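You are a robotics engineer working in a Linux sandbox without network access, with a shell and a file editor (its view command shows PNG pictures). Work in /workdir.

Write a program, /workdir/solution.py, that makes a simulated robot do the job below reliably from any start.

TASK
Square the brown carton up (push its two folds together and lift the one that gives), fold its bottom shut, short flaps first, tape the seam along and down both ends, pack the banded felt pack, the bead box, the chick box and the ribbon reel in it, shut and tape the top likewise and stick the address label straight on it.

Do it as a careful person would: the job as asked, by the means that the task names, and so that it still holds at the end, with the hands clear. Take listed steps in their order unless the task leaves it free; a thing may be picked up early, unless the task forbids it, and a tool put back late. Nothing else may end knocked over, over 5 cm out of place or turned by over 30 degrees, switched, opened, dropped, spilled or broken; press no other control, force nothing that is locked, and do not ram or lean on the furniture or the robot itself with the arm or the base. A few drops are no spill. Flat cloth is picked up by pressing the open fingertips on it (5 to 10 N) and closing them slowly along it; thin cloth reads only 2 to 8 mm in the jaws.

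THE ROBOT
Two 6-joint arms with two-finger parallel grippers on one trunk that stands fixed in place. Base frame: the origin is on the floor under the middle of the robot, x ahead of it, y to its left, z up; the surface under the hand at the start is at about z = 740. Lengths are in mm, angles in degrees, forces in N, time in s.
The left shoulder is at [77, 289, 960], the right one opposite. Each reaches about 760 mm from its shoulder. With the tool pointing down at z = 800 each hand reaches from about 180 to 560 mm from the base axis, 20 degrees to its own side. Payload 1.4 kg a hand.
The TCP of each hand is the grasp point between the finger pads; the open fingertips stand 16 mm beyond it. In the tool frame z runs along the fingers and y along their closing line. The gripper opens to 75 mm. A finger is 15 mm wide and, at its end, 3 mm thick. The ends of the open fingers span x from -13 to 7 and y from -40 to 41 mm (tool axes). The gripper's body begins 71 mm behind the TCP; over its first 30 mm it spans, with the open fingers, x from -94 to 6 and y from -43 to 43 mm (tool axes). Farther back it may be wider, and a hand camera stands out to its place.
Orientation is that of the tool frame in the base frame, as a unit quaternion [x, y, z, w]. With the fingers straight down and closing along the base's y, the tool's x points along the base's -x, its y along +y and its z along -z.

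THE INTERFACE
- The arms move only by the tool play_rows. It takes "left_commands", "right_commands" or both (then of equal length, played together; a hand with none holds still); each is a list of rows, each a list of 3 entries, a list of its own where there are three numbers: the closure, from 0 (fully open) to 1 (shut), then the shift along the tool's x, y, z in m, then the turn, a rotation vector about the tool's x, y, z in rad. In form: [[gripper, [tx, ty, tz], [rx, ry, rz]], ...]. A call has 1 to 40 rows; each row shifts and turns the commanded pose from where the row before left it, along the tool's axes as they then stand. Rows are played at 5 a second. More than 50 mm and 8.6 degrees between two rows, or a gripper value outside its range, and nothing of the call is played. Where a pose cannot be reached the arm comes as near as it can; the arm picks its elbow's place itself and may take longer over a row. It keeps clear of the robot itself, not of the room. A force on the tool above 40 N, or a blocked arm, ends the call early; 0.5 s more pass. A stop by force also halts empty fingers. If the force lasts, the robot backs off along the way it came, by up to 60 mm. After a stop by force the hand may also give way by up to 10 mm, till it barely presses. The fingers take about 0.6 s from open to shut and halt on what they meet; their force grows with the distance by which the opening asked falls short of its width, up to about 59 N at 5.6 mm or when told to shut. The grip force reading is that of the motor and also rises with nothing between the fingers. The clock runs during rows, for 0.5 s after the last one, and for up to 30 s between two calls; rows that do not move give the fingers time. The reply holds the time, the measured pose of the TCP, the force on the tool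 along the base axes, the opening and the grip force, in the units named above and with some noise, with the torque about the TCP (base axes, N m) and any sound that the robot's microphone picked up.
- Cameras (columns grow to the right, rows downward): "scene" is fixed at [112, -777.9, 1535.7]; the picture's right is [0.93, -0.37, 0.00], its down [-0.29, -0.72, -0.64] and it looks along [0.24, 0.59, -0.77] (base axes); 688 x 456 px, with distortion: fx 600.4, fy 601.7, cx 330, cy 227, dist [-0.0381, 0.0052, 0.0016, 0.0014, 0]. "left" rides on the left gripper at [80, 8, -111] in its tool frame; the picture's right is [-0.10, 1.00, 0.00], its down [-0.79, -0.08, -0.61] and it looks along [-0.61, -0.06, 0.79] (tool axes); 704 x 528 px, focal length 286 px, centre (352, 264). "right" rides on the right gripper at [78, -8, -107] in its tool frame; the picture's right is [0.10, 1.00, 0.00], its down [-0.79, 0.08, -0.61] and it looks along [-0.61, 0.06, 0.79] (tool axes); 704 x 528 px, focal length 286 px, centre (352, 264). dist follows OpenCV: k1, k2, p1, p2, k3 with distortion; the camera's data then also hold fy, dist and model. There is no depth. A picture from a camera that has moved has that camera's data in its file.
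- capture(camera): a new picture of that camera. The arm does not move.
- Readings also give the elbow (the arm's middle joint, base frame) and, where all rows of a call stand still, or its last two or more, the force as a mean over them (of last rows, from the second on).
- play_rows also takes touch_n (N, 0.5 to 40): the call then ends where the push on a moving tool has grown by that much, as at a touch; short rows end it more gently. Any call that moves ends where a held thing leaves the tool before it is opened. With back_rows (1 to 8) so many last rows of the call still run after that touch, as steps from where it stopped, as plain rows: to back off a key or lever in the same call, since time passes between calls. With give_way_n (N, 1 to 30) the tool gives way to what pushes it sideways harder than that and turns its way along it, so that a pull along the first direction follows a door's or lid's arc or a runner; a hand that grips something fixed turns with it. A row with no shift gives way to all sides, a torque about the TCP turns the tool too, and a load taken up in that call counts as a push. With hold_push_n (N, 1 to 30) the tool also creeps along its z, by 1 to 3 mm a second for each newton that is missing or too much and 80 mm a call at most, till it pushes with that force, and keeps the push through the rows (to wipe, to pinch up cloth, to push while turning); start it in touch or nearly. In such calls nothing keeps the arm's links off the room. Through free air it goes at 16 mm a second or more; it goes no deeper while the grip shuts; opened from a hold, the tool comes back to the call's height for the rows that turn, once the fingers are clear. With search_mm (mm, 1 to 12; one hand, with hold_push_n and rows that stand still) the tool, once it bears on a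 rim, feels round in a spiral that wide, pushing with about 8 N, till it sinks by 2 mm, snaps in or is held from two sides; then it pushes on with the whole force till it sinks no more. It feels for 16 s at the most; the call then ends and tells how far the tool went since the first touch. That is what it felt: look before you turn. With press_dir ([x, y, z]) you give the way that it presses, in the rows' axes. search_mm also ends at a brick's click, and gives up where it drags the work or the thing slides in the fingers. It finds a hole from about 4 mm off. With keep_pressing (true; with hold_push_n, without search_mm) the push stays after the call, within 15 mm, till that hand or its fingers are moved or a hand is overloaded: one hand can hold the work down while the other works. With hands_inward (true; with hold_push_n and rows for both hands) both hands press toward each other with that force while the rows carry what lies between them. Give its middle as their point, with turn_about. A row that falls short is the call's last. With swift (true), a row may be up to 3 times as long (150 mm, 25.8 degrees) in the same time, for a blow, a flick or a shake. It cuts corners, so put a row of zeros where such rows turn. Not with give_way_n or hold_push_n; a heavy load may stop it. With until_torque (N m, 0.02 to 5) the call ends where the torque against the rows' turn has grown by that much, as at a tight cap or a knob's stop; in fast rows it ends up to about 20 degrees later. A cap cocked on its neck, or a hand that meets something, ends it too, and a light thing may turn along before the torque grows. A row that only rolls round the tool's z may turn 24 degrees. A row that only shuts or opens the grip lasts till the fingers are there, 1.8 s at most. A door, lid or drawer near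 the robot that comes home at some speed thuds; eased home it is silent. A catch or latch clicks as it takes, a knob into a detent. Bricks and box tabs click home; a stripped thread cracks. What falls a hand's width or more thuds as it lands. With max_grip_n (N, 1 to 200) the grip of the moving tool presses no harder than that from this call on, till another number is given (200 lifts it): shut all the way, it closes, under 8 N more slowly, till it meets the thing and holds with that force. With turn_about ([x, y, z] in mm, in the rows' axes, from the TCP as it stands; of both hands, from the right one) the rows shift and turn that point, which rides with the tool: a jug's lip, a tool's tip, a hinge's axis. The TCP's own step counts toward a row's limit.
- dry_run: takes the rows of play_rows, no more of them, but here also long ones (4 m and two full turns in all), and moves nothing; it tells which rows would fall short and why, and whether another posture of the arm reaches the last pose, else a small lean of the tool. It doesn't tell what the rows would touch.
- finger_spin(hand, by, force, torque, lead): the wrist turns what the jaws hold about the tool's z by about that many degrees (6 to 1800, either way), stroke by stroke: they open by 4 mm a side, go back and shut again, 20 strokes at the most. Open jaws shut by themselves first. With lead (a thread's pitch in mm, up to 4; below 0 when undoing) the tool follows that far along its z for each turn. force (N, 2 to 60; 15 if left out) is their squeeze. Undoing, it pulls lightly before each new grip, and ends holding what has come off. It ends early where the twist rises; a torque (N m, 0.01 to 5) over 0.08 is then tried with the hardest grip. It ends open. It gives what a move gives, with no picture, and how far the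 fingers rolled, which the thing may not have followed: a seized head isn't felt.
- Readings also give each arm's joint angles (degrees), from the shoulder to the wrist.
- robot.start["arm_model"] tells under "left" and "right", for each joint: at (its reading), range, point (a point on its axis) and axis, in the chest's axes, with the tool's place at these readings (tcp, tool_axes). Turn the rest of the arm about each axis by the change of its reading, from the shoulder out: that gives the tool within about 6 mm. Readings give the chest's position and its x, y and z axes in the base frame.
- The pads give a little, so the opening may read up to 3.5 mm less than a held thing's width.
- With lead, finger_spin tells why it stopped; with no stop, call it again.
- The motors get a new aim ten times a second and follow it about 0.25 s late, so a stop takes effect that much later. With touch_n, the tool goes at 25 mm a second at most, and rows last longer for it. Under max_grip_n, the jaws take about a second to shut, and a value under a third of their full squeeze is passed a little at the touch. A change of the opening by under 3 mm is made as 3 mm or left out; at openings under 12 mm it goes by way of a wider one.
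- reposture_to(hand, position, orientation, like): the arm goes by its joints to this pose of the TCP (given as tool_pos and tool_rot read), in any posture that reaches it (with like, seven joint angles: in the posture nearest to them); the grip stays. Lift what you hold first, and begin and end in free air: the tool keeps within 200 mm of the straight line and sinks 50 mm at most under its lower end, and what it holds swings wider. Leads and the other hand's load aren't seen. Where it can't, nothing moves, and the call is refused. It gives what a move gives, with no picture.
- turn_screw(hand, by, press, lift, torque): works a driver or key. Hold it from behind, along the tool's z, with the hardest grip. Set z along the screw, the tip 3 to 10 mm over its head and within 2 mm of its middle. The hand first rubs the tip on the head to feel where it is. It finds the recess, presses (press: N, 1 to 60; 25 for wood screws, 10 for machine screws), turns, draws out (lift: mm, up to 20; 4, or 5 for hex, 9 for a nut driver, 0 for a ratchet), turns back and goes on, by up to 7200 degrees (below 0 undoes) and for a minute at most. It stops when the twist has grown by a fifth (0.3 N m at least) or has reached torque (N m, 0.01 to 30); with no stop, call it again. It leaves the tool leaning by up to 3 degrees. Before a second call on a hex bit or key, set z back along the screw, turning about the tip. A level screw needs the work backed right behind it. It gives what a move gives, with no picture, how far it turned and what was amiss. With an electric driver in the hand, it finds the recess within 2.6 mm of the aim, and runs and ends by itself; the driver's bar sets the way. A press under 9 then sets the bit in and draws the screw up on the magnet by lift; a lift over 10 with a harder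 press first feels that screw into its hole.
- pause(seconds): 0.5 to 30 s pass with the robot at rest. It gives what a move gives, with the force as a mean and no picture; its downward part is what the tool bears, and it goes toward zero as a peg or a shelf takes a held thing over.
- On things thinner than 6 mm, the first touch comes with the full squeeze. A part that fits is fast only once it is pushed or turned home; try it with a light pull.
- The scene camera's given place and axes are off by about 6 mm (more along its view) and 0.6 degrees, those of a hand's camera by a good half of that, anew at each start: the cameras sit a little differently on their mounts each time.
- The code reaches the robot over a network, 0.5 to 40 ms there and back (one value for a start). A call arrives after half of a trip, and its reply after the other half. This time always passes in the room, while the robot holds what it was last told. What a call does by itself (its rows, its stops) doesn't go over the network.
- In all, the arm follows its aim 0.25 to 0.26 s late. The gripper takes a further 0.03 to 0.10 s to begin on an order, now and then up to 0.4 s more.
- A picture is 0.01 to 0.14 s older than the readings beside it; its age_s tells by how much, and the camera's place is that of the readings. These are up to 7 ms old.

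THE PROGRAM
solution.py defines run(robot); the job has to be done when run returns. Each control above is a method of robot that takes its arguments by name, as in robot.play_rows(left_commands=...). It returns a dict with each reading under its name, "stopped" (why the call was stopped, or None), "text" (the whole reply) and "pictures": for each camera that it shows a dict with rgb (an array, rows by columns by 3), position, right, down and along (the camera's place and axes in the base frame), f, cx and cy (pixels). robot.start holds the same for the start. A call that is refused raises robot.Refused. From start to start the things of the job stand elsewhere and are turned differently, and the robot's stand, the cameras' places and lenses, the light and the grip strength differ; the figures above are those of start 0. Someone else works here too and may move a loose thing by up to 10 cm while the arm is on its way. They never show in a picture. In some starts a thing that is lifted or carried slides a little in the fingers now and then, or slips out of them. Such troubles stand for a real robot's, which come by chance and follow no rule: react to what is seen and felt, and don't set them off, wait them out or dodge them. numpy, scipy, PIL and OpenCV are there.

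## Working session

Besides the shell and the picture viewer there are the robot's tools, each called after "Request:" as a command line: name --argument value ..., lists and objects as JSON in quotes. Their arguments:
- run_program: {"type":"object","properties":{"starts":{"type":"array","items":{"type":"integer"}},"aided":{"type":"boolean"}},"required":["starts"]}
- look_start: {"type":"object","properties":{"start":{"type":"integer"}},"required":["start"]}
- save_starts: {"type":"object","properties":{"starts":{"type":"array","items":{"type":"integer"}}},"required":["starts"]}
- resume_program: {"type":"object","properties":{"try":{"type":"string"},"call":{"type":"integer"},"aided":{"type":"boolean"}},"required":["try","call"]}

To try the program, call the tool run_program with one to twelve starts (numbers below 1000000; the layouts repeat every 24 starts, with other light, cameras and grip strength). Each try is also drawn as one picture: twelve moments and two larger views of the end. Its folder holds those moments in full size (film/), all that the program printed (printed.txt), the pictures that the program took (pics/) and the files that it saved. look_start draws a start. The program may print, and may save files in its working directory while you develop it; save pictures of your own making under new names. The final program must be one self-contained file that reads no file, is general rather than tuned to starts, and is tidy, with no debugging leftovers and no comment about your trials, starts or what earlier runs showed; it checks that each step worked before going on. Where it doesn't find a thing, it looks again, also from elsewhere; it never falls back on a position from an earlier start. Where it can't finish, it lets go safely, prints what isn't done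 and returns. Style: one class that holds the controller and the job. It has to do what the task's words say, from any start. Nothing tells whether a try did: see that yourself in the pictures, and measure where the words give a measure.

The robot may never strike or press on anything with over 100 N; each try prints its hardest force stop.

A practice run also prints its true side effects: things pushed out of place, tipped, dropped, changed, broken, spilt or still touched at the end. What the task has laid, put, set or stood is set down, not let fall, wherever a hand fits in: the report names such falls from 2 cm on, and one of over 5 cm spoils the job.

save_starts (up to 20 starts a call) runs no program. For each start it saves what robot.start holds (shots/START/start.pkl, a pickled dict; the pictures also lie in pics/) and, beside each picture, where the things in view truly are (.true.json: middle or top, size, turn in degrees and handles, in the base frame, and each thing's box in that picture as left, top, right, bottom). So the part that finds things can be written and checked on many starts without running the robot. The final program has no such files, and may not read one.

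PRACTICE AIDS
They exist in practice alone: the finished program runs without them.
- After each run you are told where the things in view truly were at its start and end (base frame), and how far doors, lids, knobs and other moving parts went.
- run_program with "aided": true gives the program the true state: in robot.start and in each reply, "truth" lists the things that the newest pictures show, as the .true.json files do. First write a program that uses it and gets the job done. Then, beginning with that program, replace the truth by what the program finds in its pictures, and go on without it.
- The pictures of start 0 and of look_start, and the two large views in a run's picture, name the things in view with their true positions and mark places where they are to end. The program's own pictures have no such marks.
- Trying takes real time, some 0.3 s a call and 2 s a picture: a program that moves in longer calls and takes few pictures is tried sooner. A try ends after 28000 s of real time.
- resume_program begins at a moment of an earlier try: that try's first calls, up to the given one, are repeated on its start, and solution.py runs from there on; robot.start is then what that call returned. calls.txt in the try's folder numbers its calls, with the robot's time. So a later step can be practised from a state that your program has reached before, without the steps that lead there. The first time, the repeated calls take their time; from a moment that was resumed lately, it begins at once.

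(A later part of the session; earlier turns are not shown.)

```bash
cd /workdir
cat > kin.py <<'E'
import numpy as np
from scipy.spatial.transform import Rotation
from lib import CAL,SIDE,L1,L2,L3,BEND,OFF,LO,HI,A,X,Y,Z
def turn(axis,deg):
    "rotation matrices; axis (...,3) and deg (...) broadcast"
    axis=np.asarray(axis,float); k=axis/np.linalg.norm(axis,axis=-1,keepdims=True); a=np.radians(deg)[...,None,None] if np.ndim(deg) else np.radians(deg)
    K=np.cross(np.eye(3),k[...,None,:])
    return np.eye(3)+np.sin(a)*K+(1-np.cos(a))*(K@K)
def nrm(v): return v/np.linalg.norm(v,axis=-1,keepdims=True)
def app(R,v): return (R@np.asarray(v,float)[...,None])[...,0]
def frames(z,x):
    z,x=np.broadcast_arrays(nrm(np.asarray(z,float)),np.asarray(x,float)); x=nrm(x-z*(x*z).sum(-1,keepdims=True)); return np.stack([x,np.cross(z,x),z],-1)
def vfk(h,q):
    s=SIDE[h]; q=np.moveaxis(q+CAL[h][0],-1,0); Rz=turn(Z,-s*q[0]); out=Rz[...,0]
    def link(l,a): a=np.radians(a)[...,None]; return l*(np.sin(a)*out+np.cos(a)*Z)
    p2=A(60,300*s,960)+CAL[h][1]+20*out; p3=p2+link(L1,q[1]); p4=p3+link(L2,q[1]+q[2]-BEND); w=p4+link(L3,q[1]+q[2]+q[3])
    R4=Rz@turn(Y,q[1]+q[2]+q[3]); R=R4@turn(X,-s*(q[4]-90))@turn(Z,-s*q[5])
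    return w+R@OFF,R,(p2,p3,p4,w,R4)
def vik(h,p,R):
    s=SIDE[h]; w=p-R@OFF-A(60,300*s,960)-CAL[h][1]; az=np.degrees(np.arctan2(w[...,1],w[...,0])); M=turn(Z,-az)@R; z=M[...,2]
    pit=np.degrees(np.arctan2(z[...,0],z[...,2])); pit=np.where(pit<-60,pit+360,pit); a5=np.degrees(np.arcsin(np.clip(-z[...,1],-1,1)))
    N=turn(X,-a5)@turn(Y,-pit)@M; a6=np.degrees(np.arctan2(N[...,1,0],N[...,0,0]))
    r=np.hypot(w[...,0],w[...,1])-20-L3*np.sin(np.radians(pit)); u=w[...,2]-L3*np.cos(np.radians(pit)); d=np.hypot(r,u)
    c=np.clip((d*d-L1*L1-L2*L2)/(2*L1*L2),-1,1); e=np.degrees(np.arccos(c)); q2=np.degrees(np.arctan2(r,u)-np.arctan2(L2*np.sqrt(1-c*c),L1+L2*c))
    q=np.stack([-s*az,q2,e+BEND,pit-q2-e-BEND,90-s*a5,-s*a6],-1)-CAL[h][0]
    return q,np.minimum(np.minimum(q-LO,HI-q).min(-1),(L1+L2-2-d)/1.5)
def hand_points(w):
    pts=[]
    for z,x0,t in((16,-10,3),(0,-28,7),(-18,-51,12),(-35,-72,19),(-52,-94,27),(-70,-94,27)):
        for x in np.linspace(x0,7,2+int((7-x0)/30)): pts+=[(x,s*(w/2+t),z,0) for s in(1,-1)]
    pts+=[(x,y,z,0) for x in(-94,-44,6) for y in(-45,0,45) for z in(-72,-101)]
    pts+=[(-44,0,z,33) for z in(-115,-140,-166)]+[(x,0,-119,r) for x,r in((10,9),(35,9),(58,9),(88,22))]
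    return np.array(pts,float)
NTIP=4
def spheres(h,q,w):
    p,R,(p2,p3,p4,wc,R4)=vfk(h,q); H=hand_points(w)
    arm=[wc+R4@A(-60,0,0),wc+R4@A(-55,0,-45),p4]+[p4+(p3-p4)*t for t in(.2,.4,.6,.8,1)]+[p3+(p2-p3)*t for t in(.25,.5)]
    return np.concatenate([p[...,None,:]+H[:,:3]@np.swapaxes(R,-1,-2),np.stack(arm,-2)],-2),np.r_[H[:,3],42,32,42,[38]*5,40,40]
def gaps(S,box):
    (P,r),(c,R,hf)=S,box; d=np.abs((P-np.asarray(c)[...,None,:])@R)-hf
    return np.linalg.norm(np.maximum(d,0),axis=-1)+np.minimum(d.max(-1),0)-r
def between(S,T): return (np.linalg.norm(S[0][...,:,None,:]-T[0][...,None,:,:],axis=-1)-S[1][:,None]-T[1]).min((-1,-2))
PLAT=(A(-20,0,600),np.eye(3),A(150,400,295))
def grid(**kw):
    return dict(zip(kw,[a.ravel() for a in np.meshgrid(*[np.asarray(v,float) for v in kw.values()],indexing='ij')]))
E
cat > /tmp/t2.py <<'E'
import sys; sys.path.insert(0,'/workdir')
from lib import *
from kin import *
q=np.array([[10,30,80,60,100,20.],[20,50,60,30,60,-50]]); p,R,_=vfk('left',q); print(np.abs(p[1]-fk('left',q[1])[0]).max(),vik('left',p,R))
t=np.linspace(0,1,7)
for c in((380,-100),(350,-180),(430,-200),(450,-30),(480,-150),(450,-280)):
  for yaw in(-60,-75,-90,-100):
    e=rot(Z,yaw)@X; n=np.cross(Z,e); s=''
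    B=turn(e,-90*t)   # near end up
    assert (B[-1]@n)[2]<-.9
    P=A(c[0],c[1],0)+Z*(845+50*t+40*np.sin(np.pi*t))[:,None]
    G=grid(g0=range(-30,41,10),g1=range(-10,41,10),a0=(0,15,30,-15,-30)); gam=G['g0'][:,None]+(G['g1']-G['g0'])[:,None]*t
    x=app(B,app(turn(e,G['a0']),n)[:,None]); R=frames(e*np.cos(np.radians(gam))[...,None]+x*np.sin(np.radians(gam))[...,None],x)
    q,m=vik('left',P-113.5*e-R@TIP,R); S=spheres('left',q,60); low=(S[0][...,2]-S[1]).min((1,2))-740; pl=gaps(S,PLAT)[...,:-2].min((1,2)); m=m.min(1)
    k=np.argmax(np.minimum(np.minimum(m,low-35),pl)); s+='L %s m%.0f low%.0f pl%.0f'%([G[a][k] for a in G],m[k],low[k],pl[k])
    G=grid(tilt=(30,40,50),pit=(-15,0,15,30,45)); R=frames(-Z-e*np.tan(np.radians(G['tilt']))[:,None]+n*np.tan(np.radians(G['pit']))[:,None],-n)[:,None]
    q,m=vik('right',P+113.5*e-R@TIP,R+0*t[:,None,None]); S=spheres('right',q,0); cl=(((S[0]-P[:,None])@e)-113.5-S[1])[...,NTIP:].min((1,2)); m=m.min(1)
    k=np.argmax(np.minimum(m,cl*3)); s+=' | R %s m%.0f cl%.0f'%([G[a][k] for a in G],m[k],cl[k])
    print(c,yaw,s.replace('np.float64',''))
E
time python3 /tmp/t2.py
```

```text
0.0 (array([[ 10.,  30.,  80.,  60., 100.,  20.],
       [ 20.,  50.,  60.,  30.,  60., -50.]]), array([28.        , 26.29083773]))
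(380, -100) -60 L [(40.0), (10.0), (-30.0)] m12 low73 pl2 | R [(50.0), (0.0)] m-34 cl-69
(380, -100) -75 L [(40.0), (10.0), (-30.0)] m13 low73 pl15 | R [(50.0), (-15.0)] m-15 cl-4
(380, -100) -90 L [(40.0), (10.0), (-30.0)] m13 low73 pl43 | R [(50.0), (0.0)] m23 cl8
(380, -100) -100 L [(30.0), (20.0), (-30.0)] m15 low68 pl88 | R [(50.0), (0.0)] m37 cl8
(350, -180) -60 L [(40.0), (10.0), (-30.0)] m14 low73 pl-9 | R [(50.0), (-15.0)] m-44 cl-106
(350, -180) -75 L [(40.0), (10.0), (-30.0)] m22 low73 pl11 | R [(50.0), (-15.0)] m-18 cl-53
(350, -180) -90 L [(40.0), (10.0), (-30.0)] m20 low73 pl30 | R [(50.0), (-15.0)] m-2 cl0
(350, -180) -100 L [(40.0), (30.0), (-30.0)] m22 low73 pl58 | R [(50.0), (0.0)] m19 cl8
(430, -200) -60 L [(40.0), (20.0), (-30.0)] m43 low73 pl34 | R [(50.0), (30.0)] m-28 cl-147
(430, -200) -75 L [(40.0), (10.0), (-30.0)] m31 low73 pl53 | R [(50.0), (0.0)] m-34 cl-77
(430, -200) -90 L [(40.0), (30.0), (-30.0)] m27 low73 pl92 | R [(50.0), (-15.0)] m-21 cl-11
(430, -200) -100 L [(20.0), (20.0), (-30.0)] m17 low63 pl156 | R [(50.0), (15.0)] m30 cl6
(450, -30) -60 L [(40.0), (10.0), (-30.0)] m15 low73 pl30 | R [(50.0), (15.0)] m-21 cl-54
(450, -30) -75 L [(40.0), (10.0), (-30.0)] m12 low73 pl51 | R [(50.0), (15.0)] m20 cl6
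(450, -30) -90 L [(20.0), (20.0), (-30.0)] m15 low63 pl124 | R [(50.0), (0.0)] m29 cl8
(450, -30) -100 L [(10.0), (30.0), (-15.0)] m2 low50 pl184 | R [(50.0), (0.0)] m39 cl8
(480, -150) -60 L [(40.0), (20.0), (-30.0)] m36 low73 pl62 | R [(50.0), (30.0)] m-26 cl-141
(480, -150) -75 L [(40.0), (10.0), (-30.0)] m28 low73 pl88 | R [(50.0), (15.0)] m-20 cl-53
(480, -150) -90 L [(20.0), (20.0), (-30.0)] m18 low63 pl155 | R [(50.0), (15.0)] m21 cl6
(480, -150) -100 L [(10.0), (20.0), (-15.0)] m10 low50 pl192 | R [(50.0), (0.0)] m20 cl8
(450, -280) -60 L [(40.0), (20.0), (-30.0)] m45 low73 pl50 | R [(50.0), (45.0)] m-26 cl-208
(450, -280) -75 L [(40.0), (10.0), (-30.0)] m41 low73 pl74 | R [(50.0), (30.0)] m-26 cl-137
(450, -280) -90 L [(30.0), (10.0), (-30.0)] m29 low68 pl125 | R [(50.0), (0.0)] m-33 cl-63
(450, -280) -100 L [(30.0), (10.0), (-15.0)] m21 low57 pl136 | R [(50.0), (-15.0)] m-31 cl-19
real	0m0.703s
user	0m0.772s
sys	0m0.092s
```

```bash
cd /workdir; cat >> exp.py <<'E'

from kin import *
def box_pose(g):
    "centre and axes (x long, y back->front wall, z bottom->top) from the truth"
    T=g.truth; th=[T[k]['now'] for k in('brown carton left wall','brown carton right wall') if k in T and k in g.fresh]; th=th[0] if th else 90
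    ct,st=np.cos(np.radians(th)),np.sin(np.radians(th)); M=[];W=[]
    wall={'front':A(-75*ct,75*st+1.75,0),'back':A(75*ct,-75*st-1.75,0),'left':A(-110-1.75*st,-1.75*ct,0),'right':A(110+1.75*st,1.75*ct,0)}
    for k,p in wall.items():
        nm='brown carton' if k=='front' else 'brown carton %s wall'%k
        if nm in g.fresh: M.append(p); W.append(T[nm]['centre'])
        for end,s in(('top',1),('bottom',-1)):
            nm='brown carton %s %s flap'%(k,end)
            if nm in g.fresh: M.append(p+Z*s*(48 if k in('front','back') else 44.9)); W.append(T[nm]['pivot'])
    M,W=np.array(M),np.array(W,float); r,res=Rot.align_vectors(W-W.mean(0),M-M.mean(0)); R=r.as_matrix()
    if res>4 or len(M)<4: print('   box_pose: n',len(M),'res %.1f'%res)
    return W.mean(0)-R@M.mean(0),R
def show(g,name=None,cam='scene'):
    g.snap(cam,name); c,B=box_pose(g); print('   BOX',f0(c),'x',f2(B[:,0]),'z',f2(B[:,2]),g.carton().split('|')[0].strip()); return c,B
def level(B):
    "nearest orientation that has one axis vertical"
    k=np.argmax(np.abs(B[2])); v=B[:,k]*np.sign(B[2,k]); return Rot.align_vectors([Z],[v])[0].as_matrix()@B
HALF=A(113.5,78.5,124)
def rest_height(B,half=HALF): return 740+np.abs(B[2])@half
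def carry(g,c,B,hands,path,F=6,mm=10,deg=3,tag='carry',weight=.9,out=30):
    "hands: h->(contact point, inward normal (box frame), tool point, opening, [R per knot]); path: [(c,B)]"
    def way(h,k,f,back=0,fz=0,up=0):
        P,N,pt,w,Rs=hands[h]; ck,Bk=path[k]; return loaded(h,at(ck+Bk@(P-back*N)+up*Z,Rs[k],pt,g=1-w/75),f*Bk@N+fz*Z,pt)
    jgo(g,**{h:[way(h,0,0,out,up=90),way(h,0,0,out)] for h in hands},tag=tag+' near')
    g.move(**{h:[way(h,0,0,4),way(h,0,1),way(h,0,F)] for h in hands},mm=6,deg=2,tag=tag+' squeeze')
    n=len(path)
    for ks in(range(1,n//2+1),range(n//2+1,n)):
        g.move(**{h:[way(h,k,F,fz=weight/2*(k<n-1)) for k in ks] for h in hands},mm=mm,deg=deg,tag=tag)
        cb,Bb=show(g,'%s%d'%(tag,ks[-1])); print('      err',f0(cb-path[ks[-1]][0]),f0(np.degrees(Rot.from_matrix(Bb@path[ks[-1]][1].T).as_rotvec())))
    g.move(**{h:[way(h,n-1,F,fz=-.5),way(h,n-1,0,3),way(h,n-1,0,out)] for h in hands},mm=6,deg=2,tag=tag+' release')
def quarter(g,c,B,axis,sgn,P,c1,g0,g1,a0,camdir,w=60,tilt=40,pit=10,half0=HALF,half1=HALF,F=6,tag='q'):
    "axis: box-frame inward normal of the left hand's wall; P: point in the wall's plane"
    d=B@axis; t=np.linspace(0,1,11); path=[]
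    for u in t:
        Bk=rot(d,sgn*90*u)@B; ck=c+(A(*c1[:2],0)-c*A(1,1,0))*u; ck[2]=rest_height(Bk)+(14*np.sin(np.pi*u)**.4 if 0<u<1 else 0)+(rest_height(Bk,half0)-rest_height(Bk))*(1-u)+(rest_height(Bk,half1)-rest_height(Bk))*u; path.append((ck,Bk))
    RL=[]
    for u,(ck,Bk) in zip(t,path):
        x=rot(d,a0)@Bk@camdir; gam=np.radians(g0+(g1-g0)*u); RL.append(frame(d*np.cos(gam)+x*np.sin(gam),x))
    n=np.cross(Z,d); RR=frame(-Z-d*np.tan(np.radians(tilt))+n*np.tan(np.radians(pit)),-n); D=np.abs(axis)@HALF
    sr=-np.sign(RR[:,1]@d)
    carry(g,c,B,{'left':(P-axis*D,axis,A(-10,0,16),w,RL),'right':(P+axis*D,-axis,A(0,3*sr,16),0,[RR]*len(t))},path,F=F,tag=tag)
E
python3 - <<'E'
s=open('lib.py').read()
s=s.replace("""        for t in r.get('truth',[]): s.truth[t['name']]=t""","""        for t in r.get('truth',[]): s.truth[t['name']]=t
        s.fresh={t['name'] for t in r.get('truth',[])}""")
s=s.replace("s.verbose=True\n","s.verbose=True; s.fresh=set(s.truth)\n")
s=s.replace("if 'now' in t and (abs","if n in s.fresh and 'now' in t and (abs")
open('lib.py','w').write(s)
s=open('exp.py').read()
a=s.index("    for th in back:"); b=s.index("    return c,e,n")
s=s[:a]+"""    hold([(4,a) for a in(70,80,90,98,105)],'over')
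    hold([(3,100),(2,90),(1,84)],'ease')
    g.by('right',40*e+25*Z,mm=10); g.by('left',-25*e+10*Z,mm=10)
"""+s[b:]
open('exp.py','w').write(s)
E
cat > solution.py <<'E'
import sys; sys.path.insert(0,'/workdir')
from lib import *
from exp import *
def run(robot):
    g=Rig(robot,CAL1)
    c,e,n=square(g)
    jgo(g,left=[(g.cmd['left'][0]+A(0,40,100),g.cmd['left'][1]),(A(330,170,930),down(-30,20))],right=[(A(300,-380,960),down(0,10))],tag='clear')
    c,B=show(g,'A')
E
python3 fake.py 1 2>&1 | grep -E "!!|Error|reach" | cut -c1-150
```

```text
(no output)
```

Request:
run_program --starts '[1]' --aided true

```text
start 1: the program ran to its end; ended at 27 s after 11 calls; force stops 0; side effects: none; picture: runs/019_start1/film.png
truly, at the start (base frame, mm): brown carton middle [433.0, -105.0, 742.0], turned -90.0 degrees; banded felt pack middle [288.0, 242.0, 753.0], turned 80.0 degrees; brown carton inside top [391.0, -105.0, 818.0], turned -90.0 degrees; bead box middle [372.0, 131.0, 754.0], turned 160.0 degrees; chick box middle [629.0, 25.0, 757.0], turned 136.0 degrees; ribbon reel middle [415.0, 279.0, 752.0], turned 103.0 degrees; address label middle [588.0, 155.0, 815.0], turned -90.0 degrees; brown carton left bottom flap middle [351.0, -70.0, 748.0], turned to 0.0 degrees (shut 90.0, open 0.0); brown carton front bottom flap middle [347.0, -105.0, 742.0], turned to 0.0 degrees (shut 90.0, open 0.0); brown carton left wall middle [433.0, -70.0, 748.0], turned to 2.0 degrees (shut 90.0, open 0.0); brown carton back bottom flap middle [347.0, -255.0, 751.0], turned to 0.0 degrees (shut 90.0, open 0.0); brown carton back wall middle [433.0, -255.0, 751.0], turned to 178.0 degrees (shut 90.0, open 0.0); brown carton right bottom flap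 middle [351.0, -290.0, 744.0], turned to -0.0 degrees (shut 90.0, open 0.0); brown carton left top flap middle [515.0, -70.0, 748.0], turned to 0.0 degrees (shut 90.0, open 0.0); brown carton front top flap middle [519.0, -105.0, 742.0], turned to 0.0 degrees (shut 90.0, open 0.0); brown carton right wall middle [433.0, -290.0, 744.0], turned to 2.0 degrees (shut 90.0, open 0.0)
truly, at the end (base frame, mm): brown carton middle [431.0, -107.0, 742.0], turned -91.0 degrees; banded felt pack middle [288.0, 242.0, 753.0], turned 80.0 degrees; brown carton inside top [389.0, -107.0, 818.0], turned -91.0 degrees; bead box middle [372.0, 131.0, 754.0], turned 160.0 degrees; chick box middle [629.0, 25.0, 757.0], turned 136.0 degrees; ribbon reel middle [415.0, 279.0, 752.0], turned 103.0 degrees; address label middle [588.0, 155.0, 815.0], turned -90.0 degrees; brown carton right bottom flap middle [346.0, -267.0, 798.0], turned to -0.0 degrees (shut 90.0, open 0.0); brown carton back bottom flap middle [343.0, -206.0, 858.0], turned to 0.0 degrees (shut 90.0, open 0.0); brown carton right wall middle [428.0, -269.0, 799.0], turned to 48.4 degrees (shut 90.0, open 0.0); brown carton back wall middle [429.0, -207.0, 858.0], turned to 131.6 degrees (shut 90.0, open 0.0); brown carton left bottom flap middle [349.0, -44.0, 801.0], turned to 0.0 degrees (shut 90.0, open 0.0); brown carton left wall middle [432.0, -46.0, 801.0], turned to 48.4 degrees (shut 90.0, open 0.0); brown carton right top flap middle [511.0, -270.0, 798.0], turned to -0.0 degrees (shut 90.0, open 0.0); brown carton back top flap middle [516.0, -208.0, 858.0], turned to 0.0 degrees (shut 90.0, open 0.0); red tape gun middle [467.0, -523.0, 769.0], turned 5.0 degrees
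truly, parts that move: brown carton left bottom flap turns from 90 (shut) to 0 (open) degrees: 0 at the start, 0 to 0 on the way, 0 at the end; brown carton front bottom flap turns from 90 (shut) to 0 (open) degrees: 0 at the start, 0 to 0 on the way, 0 at the end; brown carton left wall turns from 90 (shut) to 0 (open) degrees: 2 at the start, 2 to 111 on the way, 48.4 at the end; brown carton back bottom flap turns from 90 (shut) to 0 (open) degrees: 0 at the start, 0 to 0 on the way, 0 at the end; brown carton back wall turns from 90 (shut) to 0 (open) degrees: 178 at the start, 69 to 178 on the way, 131.6 at the end; brown carton right bottom flap turns from 90 (shut) to 0 (open) degrees: -0 at the start, -0 to -0 on the way, -0 at the end; brown carton left top flap turns from 90 (shut) to 0 (open) degrees: 0 at the start, 0 to 0 on the way, 0 at the end; brown carton front top flap turns from 90 (shut) to 0 (open) degrees: 0 at the start, 0 to 0 on the way, 0 at the end
```

```bash
cd /workdir; d=$(./last.sh); cat $d/log.txt | cut -c1-170; tail -3 $d/calls.txt | cut -c1-200
```

```text
   3.6 above L p[430 29 782] e[0.1 0.8 4.6] 0.5° F[0 -1 0] w4.1 R p[431 -395 780] e[0.7 -1.2 4.6] 0.6° F[0 -0 1] w17.0 
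   5.3 table L p[431 29 751] e[0.9 0.5 6.9] 0.4° F[-1 1 3] w4.1 R p[430 -394 759] e[0.2 -0.3 11.1] 0.5° F[-2 0 4] w17.0 
{'left': np.float64(-2.1704015863554105), 'right': np.float64(0.25008903906500635)}
   7.4 touch L p[430 11 751] e[2.3 19.2 -1.3] 4.0° F[-0 4 1] w3.7 R p[430 -381 760] e[6.2 -27.9 0.7] 5.6° F[-3 -5 3] w16.6 
   tips [433.3 0.1 738.6] [432.8 -364.4 749.7]         lw:2 rw:2 | [433 -106 742] yaw -90.0 tilt 0
  10.5 push L p[430 7 752] e[4.7 73.4 -33.4] 16.1° F[0 17 2] w3.0 R p[428 -376 776] e[15.4 -82.8 -26.8] 18.5° F[1 -17 0] w15.5 
   tips [433.2 -4.1 740.1] [431.4 -359.3 765.9]         lw:8 rw:8 | [433 -106 742] yaw -90.0 tilt 0
  14.8 lift L p[430 17 749] e[7.0 4.3 7.9] 1.0° F[-0 3 4] w3.3 R p[428 -309 882] e[7.7 -18.4 0.7] 4.1° F[2 -4 2] w16.6 
   tips [433.7 2.7 740.4] [434.9 -293.1 873.1]         lw:59 rw:59 | [434 -105 743] yaw -90.0 tilt 1
  19.0 over L p[429 20 747] e[8.0 2.5 12.8] 1.5° F[0 3 4] w4.1 R p[421 -182 897] e[8.3 -0.7 6.9] 1.7° F[1 -0 3] w17.0 
   tips [433.8 4.6 741.7] [430.6 -166.2 889.9]         lw:111 rw:111 | [434 -105 745] yaw -90.0 tilt 2
  21.5 ease L p[430 20 747] e[7.4 -4.1 15.3] 3.3° F[1 1 3] w3.7 R p[422 -242 904] e[-0.3 1.7 4.2] 0.6° F[-2 -1 0] w17.0 
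   tips [434.4 4.7 740.8] [430.6 -225.6 896.4]         lw:88 rw:88 | [434 -105 744] yaw -89.0 tilt 1
  23.0  R p[422 -282 924] e[-0.4 1.1 -1.1] 0.4° F[1 -0 -0] w17.0 
  24.1  L p[424 42 748] e[1.8 -7.1 6.3] 2.0° F[1 -1 0] w4.1 
  27.4 clear L p[332 169 929] e[1.7 -0.5 -0.5] 0.8° F[1 0 2] w4.1 R p[299 -378 960] e[-1.2 1.7 0.4] 0.2° F[-0 -0 -1] w17.0 
   BOX [430 -157 800] x [-0.02 -1.00 -0.00] z [1.00 -0.02 -0.00] lw:48 rw:48
9 24.1 s play_rows
10 27.4 s play_rows
11 27.4 s capture
```

```bash
cd /workdir; ls -la; cat lib.py
```

```text
total 116
drwxr-xr-x  8 agent agent  4096 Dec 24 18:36 .
drwxr-xr-x 22 root  root   4096 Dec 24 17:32 ..
drwxr-xr-x  2 agent agent  4096 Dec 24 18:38 __pycache__
-rw-r--r--  1 agent agent   991 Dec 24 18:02 c0.txt
-rw-r--r--  1 agent agent  1015 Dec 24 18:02 c1.txt
-rw-r--r--  1 agent agent  4054 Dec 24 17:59 cal1.py
-rw-r--r--  1 agent agent  2405 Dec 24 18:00 cal2.py
-rw-r--r--  1 agent agent  2295 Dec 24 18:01 cal3.py
-rw-r--r--  1 agent agent  1711 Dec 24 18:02 cal4.py
-rw-r--r--  1 agent agent  5073 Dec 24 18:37 exp.py
-rw-r--r--  1 agent agent  1818 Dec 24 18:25 fake.py
-rw-r--r--  1 agent agent   688 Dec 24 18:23 fr.py
-rw-r--r--  1 agent agent  1259 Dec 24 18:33 geo.py
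-rw-r--r--  1 agent agent  3154 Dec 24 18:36 kin.py
-rwxr-xr-x  1 agent agent    53 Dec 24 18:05 last.sh
-rw-r--r--  1 agent agent  1337 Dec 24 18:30 lay.py
-rw-r--r--  1 agent agent 12239 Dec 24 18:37 lib.py
-rw-r--r--  1 agent agent   871 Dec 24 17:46 ortho.py
drwxr-xr-x  2 agent agent  4096 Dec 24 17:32 pics
drwxr-xr-x 21 agent agent  4096 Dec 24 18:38 runs
drwxr-xr-x 26 agent agent  4096 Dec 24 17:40 shots
-rw-r--r--  1 agent agent   301 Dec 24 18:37 solution.py
drwxr-xr-x  3 agent agent  4096 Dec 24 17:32 start0
-rw-r--r--  1 agent agent   853 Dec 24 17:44 tile.py
drwxr-xr-x  2 agent agent  4096 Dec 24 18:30 v
import numpy as np, cv2, pickle, time, re
from scipy.spatial.transform import Rotation as Rot
A=lambda *v: np.array(v,float)
def unit(v):
    v=np.asarray(v,float); return v/np.linalg.norm(v)
def rot(axis,deg): return Rot.from_rotvec(unit(axis)*np.radians(deg)).as_matrix()
X,Y,Z=np.eye(3)
DOWN=np.diag([-1.,1,-1])
def frame(z,x):
    z=unit(z); x=unit(np.asarray(x,float)-z*np.dot(x,z)); return np.column_stack([x,np.cross(z,x),z])
def down(yaw=0,pitch=0,roll=0):
    "tool down; yaw about base z; pitch>0: fingers point ahead (of the yawed frame); roll>0: fingers point to the left"
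    return rot(Z,yaw)@rot(Y,-pitch)@rot(X,roll)@DOWN
def angle(Ra,Rb): return np.degrees(Rot.from_matrix(Ra.T@Rb).magnitude())
SIDE={'left':1,'right':-1}
L1,L2,BEND,L3,OFF=264.0,252.2,13.76,73.9,A(44.0,0,166.4)
LO=A(-148,-88,2,-88,2,-118); HI=A(173,118,175,88,178,118)
def fk(hand,q,pts=False):
    s=SIDE[hand]; Rz=rot(Z,-s*q[0]); base=A(60,300*s,960)
    p2=base+Rz@A(20,0,0); p3=p2+Rz@rot(Y,q[1])@A(0,0,L1); p4=p3+Rz@rot(Y,q[1]+q[2]-BEND)@A(0,0,L2)
    R4=Rz@rot(Y,q[1]+q[2]+q[3]); w=p4+R4@A(0,0,L3)
    R=R4@rot(X,-s*(q[4]-90))@rot(Z,-s*q[5]); p=w+R@OFF
    return (p,R,[p2,p3,p4,w]) if pts else (p,R)
def ik(hand,p,R):
    "joint angles and the margin (deg) to the nearest limit; (None,-99) out of reach"
    s=SIDE[hand]; w=p-R@OFF-A(60,300*s,960); az=np.degrees(np.arctan2(w[1],w[0])); Rz=rot(Z,az)
    w=Rz.T@w; M=Rz.T@R; z=M[:,2]
    pit=np.degrees(np.arctan2(z[0],z[2]))
    if pit<-60: pit+=360
    a5=np.degrees(np.arcsin(np.clip(-z[1],-1,1)))
    N=rot(X,a5).T@rot(Y,pit).T@M; a6=np.degrees(np.arctan2(N[1,0],N[0,0]))
    r=w[0]-20-L3*np.sin(np.radians(pit)); h=w[2]-L3*np.cos(np.radians(pit)); d=np.hypot(r,h)
    c=(d*d-L1*L1-L2*L2)/(2*L1*L2)
    if abs(c)>1: return None,-99
    e=np.degrees(np.arccos(c)); q2=np.degrees(np.arctan2(r,h)-np.arctan2(L2*np.sin(np.radians(e)),L1+L2*c))
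    q=A(-s*az,q2,e+BEND,pit-q2-e-BEND,90-s*a5,-s*a6)
    return q,float(min((q-LO).min(),(HI-q).min(),e-10))
def cam_of(pic):
    if 'true' in pic: return pic['true']
    R=np.column_stack([pic['right'],pic['down'],pic['along']]); u,_,v=np.linalg.svd(R); return np.array(pic['position'],float),u@v
def project(pic,P,pose=None):
    c,R=pose or cam_of(pic); Q=(np.atleast_2d(P)-c)@R; x,y=Q[:,0]/Q[:,2],Q[:,1]/Q[:,2]
    if 'dist' in pic:
        k1,k2,p1,p2,k3=pic['dist']; r=x*x+y*y; g=1+k1*r+k2*r*r+k3*r**3
        x,y=x*g+2*p1*x*y+p2*(r+2*x*x),y*g+p1*(r+2*y*y)+2*p2*x*y
    return np.column_stack([pic['cx']+pic['f']*x,pic['cy']+pic.get('fy',pic['f'])*y])
def rays(pic,uv,pose=None):
    c,R=pose or cam_of(pic); uv=np.atleast_2d(np.asarray(uv,float))
    K=np.array([[pic['f'],0,pic['cx']],[0,pic.get('fy',pic['f']),pic['cy']],[0,0,1]])
    n=cv2.undistortPoints(uv[:,None],K,np.array(pic.get('dist',np.zeros(5)),float))[:,0]
    return c,np.column_stack([n,np.ones(len(n))])@R.T
def on_plane(pic,uv,z,pose=None):
    c,d=rays(pic,uv,pose); return c+d*((z-c[2])/d[:,2])[:,None]
CAMP={'left':A(80,8,-111),'right':A(78,-8,-107)}
CAMR={'left':np.column_stack([[-.0995,.995,0],[-.7866,-.0787,-.6124],[-.6094,-.0609,.7905]]),'right':np.column_stack([[.0995,.995,0],[-.7866,.0787,-.6124],[-.6094,.0609,.7905]])}
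def f0(v): return '['+' '.join('%.0f'%x for x in np.ravel(v))+']'
def f1(v): return '['+' '.join('%.1f'%x for x in np.ravel(v))+']'
def f2(v): return '['+' '.join('%.2f'%x for x in np.ravel(v))+']'
CAL0={'left':(A(-0.52,0.84,-0.10,0.68,0.69,1.11),A(-2.13,-2.05,5.12),A(-0.30,-0.34,6.84,0.12,-0.18,-0.04)),'right':(A(0.65,0.14,0.44,-0.97,2.31,0.85),A(3.71,2.62,-2.31),A(11.12,1.28,-12.51,-0.02,-0.42,-0.07))}
CAL1={'left':(A(-1.39,0.88,0,-1.26,-0.17,-0.90),A(-13.17,-8.39,0.87),A(-3.61,-3.27,-2.15,-0.24,0.17,0.02)),'right':(A(-0.08,-0.75,0.52,-5.53,0.48,0.76),A(-21.67,1.47,-0.17),A(-4.33,0.26,6.04,-0.08,-0.05,0.06))}
CAL={h:(np.zeros(6),np.zeros(3),np.zeros(6)) for h in SIDE}
fk0,ik0=fk,ik
def fk(h,q,pts=False):
    r=fk0(h,q+CAL[h][0],pts); b=CAL[h][1]
    return (r[0]+b,r[1],[p+b for p in r[2]]) if pts else (r[0]+b,r[1])
def ik(h,p,R):
    q,m=ik0(h,p-CAL[h][1],R)
    if q is None: return q,m
    q=q-CAL[h][0]; return q,float(min((q-LO).min(),(HI-q).min(),q[2]-BEND-10))
def to_read(h,p,R):
    q,m=ik(h,p,R); return (p,R) if q is None else fk0(h,q)
class Rig:
    def __init__(s,robot,cal=CAL0):
        s.robot=robot; s.r=robot.start; s.raw=[]; CAL.update(cal or {})
        s.cmd={h:s.pose(h) for h in SIDE}
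        s.grip={h:(1.0 if s.r[h+'_grip_force']>3 else float(np.clip(1-s.r[h+'_grip_width']/75,0,1))) for h in SIDE}
        s.truth={t['name']:t for t in s.r.get('truth',[])}; s.verbose=True; s.fresh=set(s.truth)
    def pose(s,h): return fk(h,s.q(h))
    def q(s,h):
        q=ik0(h,np.array(s.r[h+'_tool_pos'],float),Rot.from_quat(s.r[h+'_tool_rot']).as_matrix())[0]; j=np.delete(np.array(s.r[h+'_joint angles'],float),2)
        return q if q is not None and np.abs(q-j).max()<1 else j
    def force(s,h): return np.array(s.r.get(h+'_mean force',s.r[h+'_force']),float)
    def note(s,r):
        for t in r.get('truth',[]): s.truth[t['name']]=t
        s.fresh={t['name'] for t in r.get('truth',[])}
    def rows(s,h,way,mm,deg):
        p,R=s.cmd[h]; g=s.grip[h]; out=[]
        for w in way:
            p1=p if w[0] is None else np.array(w[0],float); R1=R if len(w)<2 or w[1] is None else w[1]; g1=w[2] if len(w)>2 else g
            out.append((p,R,p1,R1,g1,max(1,int(np.ceil(max(np.linalg.norm(p1-p)/mm,angle(R,R1)/deg)-1e-6))))); p,R,g=p1,R1,g1
        return out
    def move(s,left=None,right=None,mm=30,deg=6,tag='',**kw):
        ways={h:(w if isinstance(w,list) else [w]) for h,w in (('left',left),('right',right)) if w is not None}
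        segs={h:s.rows(h,w,mm,deg) for h,w in ways.items()}
        ns=max(len(v) for v in segs.values()); tr={h:[] for h in ways}
        for i in range(ns):
            n=max(v[i][5] for v in segs.values() if i<len(v))
            for h,v in segs.items():
                p,R,p1,R1,g,_=v[i] if i<len(v) else (v[-1][2],v[-1][3],v[-1][2],v[-1][3],v[-1][4],1)
                rv=Rot.from_matrix(R.T@R1).as_rotvec()
                tr[h]+=[(p+(p1-p)*k/n,R@Rot.from_rotvec(rv*k/n).as_matrix(),g) for k in range(1,n+1)]
        for h in tr:
            m=[ik(h,p,R)[1] for p,R,g in tr[h]]
            if min(m)<0: k=int(np.argmin(m)); print('  !! IK',h,tag,'row',k,'of',len(m),f0(tr[h][k][0]),ik(h,*tr[h][k][:2]))
        N=len(next(iter(tr.values()))); start=dict(s.cmd)
        for a in range(0,N,40):
            cmds={}
            for h in tr:
                p,R=to_read(h,*s.cmd[h]); rows=[]
                for p2,R2,g in tr[h][a:a+40]:
                    p1,R1=to_read(h,p2,R2)
                    rows.append([float(g),(R.T@(p1-p)/1000).tolist(),Rot.from_matrix(R.T@R1).as_rotvec().tolist()]); p,R=p1,R1
                cmds[h+'_commands']=rows; s.cmd[h]=(p2,R2); s.grip[h]=g
            s.r=s.robot.play_rows(**cmds,**kw); s.note(s.r); st=s.r['stopped'] or ''
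            extra=[k for k in s.r if not k.startswith(('left_','right_','chest','left joints','right joints','stopped')) and k not in('t','text','stopped','truth','pictures')]
            for h in tr: s.raw.append((h,ik(h,*s.cmd[h])[0],s.q(h),s.r[h+'_force'],s.r[h+'_moment'],st))
            pickle.dump(s.raw,open('raw.pk','wb'))
            if s.verbose or s.r['stopped'] or extra:
                print('%6.1f %s'%(s.r['t'],tag),*['%s p%s e%s %.1f° F%s w%.1f'%(h[0].upper(),f0(s.pose(h)[0]),f1(s.pose(h)[0]-s.cmd[h][0]),angle(s.pose(h)[1],s.cmd[h][1]),f0(s.force(h)),s.r[h+'_grip_width']) for h in tr],(s.r['stopped'] or '')[:400 if 'asked' not in (s.r['stopped'] or '') else 18],*['{%s: %s}'%(k,s.r[k]) for k in extra])
            if s.r['stopped'] or any('reach' in k for k in extra):
                for h in tr:
                    if "row's line" in st:
                        k=a+int(re.search(r'row (\d+)',st).group(1))-1; P=[start[h]]+tr[h]; p=s.pose(h)[0]; best=None
                        for i in range(max(0,k-3),min(k+1,len(P)-1)):
                            d=P[i+1][0]-P[i][0]; t=np.clip((p-P[i][0])@d/max(d@d,1e-9),0,1) if d@d>1e-6 else 1.; x=P[i][0]+t*d
                            if best is None or np.linalg.norm(x-p)<=best[0]: best=(np.linalg.norm(x-p),x,P[i+1][1])
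                        s.cmd[h]=best[1:]
                    else: s.cmd[h]=s.pose(h)
                if s.r['stopped']: return s.r['stopped']
        return None
    def go(s,h,*way,**kw): return s.move(**{h:list(way)},**kw)
    def by(s,h,d,**kw): return s.go(h,(s.cmd[h][0]+np.array(d,float),),**kw)
    def jaws(s,h,g,n=3,**kw): return s.go(h,*[(None,None,g)]*n,**kw)
    def snap(s,cam,name=None):
        r=s.robot.capture(camera=cam); s.note(r); pic=r['pictures'][cam]
        if cam in SIDE:
            p,R=fk0(cam,s.q(cam)); c,Rc=cam_of(pic); p1,R1=s.pose(cam); m=CAL[cam][2]
            pic['true']=(p1+R1@(R.T@(c-p)+m[:3]),R1@Rot.from_rotvec(np.radians(m[3:])).as_matrix()@R.T@Rc)
        if name:
            cv2.imwrite(name+'.png',pic['rgb'][...,::-1]); pickle.dump(dict(pic=pic,truth=r.get('truth'),r={k:v for k,v in s.r.items() if k not in('pictures','truth')}),open(name+'.pkl','wb'))
        return pic
    def carton(s):
        t0=s.truth.get('brown carton',{})
        return '        '+' '.join('%s:%.0f'%(''.join(w[0] for w in n.split()[2:]),t['now']) for n,t in sorted(s.truth.items()) if n in s.fresh and 'now' in t and (abs(t['now'])>0.6) and 'back wall' not in n)+' | %s yaw %s tilt %s'%(f0(t0.get('centre',[])),t0.get('yaw'),t0.get('tilt'))
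def view(h,target,d,dist,row=150,near=None):
    "tool pose whose camera sees target along d at picture row `row`; best IK margin"
    best=None; v=unit(CAMR[h]@A(0,(row-264)/286,1)); d=unit(d)
    R0=Rot.align_vectors([d],[v])[0].as_matrix()
    for a in range(0,360,5):
        R=rot(d,a)@R0; p=target-d*dist-R@CAMP[h]; q,m=ik(h,p,R)
        if m>2:
            low=min((p+R@A(*c))[2] for c in [(0,40,16),(0,-40,16),(-94,43,-71),(-94,-43,-71),(95,0,-110),(-100,0,-200)])
            sc=min(m,20)-0.1*abs(q[5])-0.05*abs(q[4]-90)-max(0,830-low)
            if best is None or sc>best[0]: best=(sc,p,R,q,low)
    return best
TIP=A(-3,0,16)
def at(p,R,pt=TIP,g=None):
    "waypoint that puts tool point pt at p"
    w=(np.asarray(p,float)-R@pt,R); return w if g is None else w+(g,)
def tip(g,h,pt=TIP):
    p,R=g.pose(h); return p+R@pt
def jway(g,h,*goals,step=4):
    "waypoints along straight joint-space lines"
    q=ik(h,*g.cmd[h])[0]; out=[]; gr=g.grip[h]
    for w in goals:
        q1,m=ik(h,w[0],w[1]); gr=w[2] if len(w)>2 else gr
        if m<0: raise RuntimeError('unreachable %s %s %s'%(h,f0(w[0]),q1))
        qs=np.linspace(q,q1,60); P=[fk(h,x) for x in qs]
        d=np.cumsum([0]+[max(np.linalg.norm(a[0]-b[0])/29,angle(a[1],b[1])/5.8) for a,b in zip(P,P[1:])])
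        n=max(1,int(np.ceil(d[-1]))); ts=np.interp(np.arange(1,n+1)*d[-1]/n,d,np.linspace(0,1,60))
        out+=[fk(h,q+(q1-q)*t)+(gr,) for t in ts]; q=q1
    return out
def jgo(g,left=None,right=None,**kw):
    return g.move(**{h:jway(g,h,*w) for h,w in(('left',left),('right',right)) if w},**kw)
import sys,builtins
_log=open('log.txt','w') if 'runs' in __import__('os').getcwd() and 'solution' in str(sys.modules.keys())+str(sys.argv)+'solution' and not sys.argv[0]=='-c' else None
def print(*a,**k):
    builtins.print(*a,**k,file=_log or sys.stdout,flush=True)
HULL=np.array([(0,40,16),(0,-40,16),(-94,65,-55),(-94,-65,-55),(7,65,-55),(7,-65,-55),(-94,45,-115),(-94,-45,-115),(105,0,-118),(88,0,-103),(88,0,-135)],float)
def hull(h,q):
    p,R,(p2,p3,p4,w)=fk(h,q,True); Rz=rot(Z,-SIDE[h]*q[0]); R4=Rz@rot(Y,q[1]+q[2]+q[3])
    pts=[p+HULL@R.T]+[[w+R4@A(-95,a,b) for a in(-35,35) for b in(-35,35)]]+[[p4+40*d,w+35*d,p3+40*d,(p3+p4)/2+40*d] for d in(X,-X,Y,-Y,Z,-Z)]
    return np.vstack(pts)

KP=A(80,80,80,10,10,10)
def jacobian(h,q,pt=np.zeros(3)):
    p,R=fk(h,q); J=np.zeros((6,6))
    for j in range(6):
        p1,R1=fk(h,q+np.eye(6)[j]*0.01); J[:3,j]=(p1+R1@pt-p-R@pt)/1000; J[3:,j]=Rot.from_matrix(R1@R.T).as_rotvec()
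    return J/np.radians(0.01)
def loaded(h,w,F,pt=TIP,M=np.zeros(3)):
    "waypoint whose command makes point pt, at pose w, push with F"
    q,m=ik(h,w[0],w[1]); return fk(h,q+np.degrees(jacobian(h,q,pt).T@np.r_[F,M]/KP))+tuple(w[2:])
```

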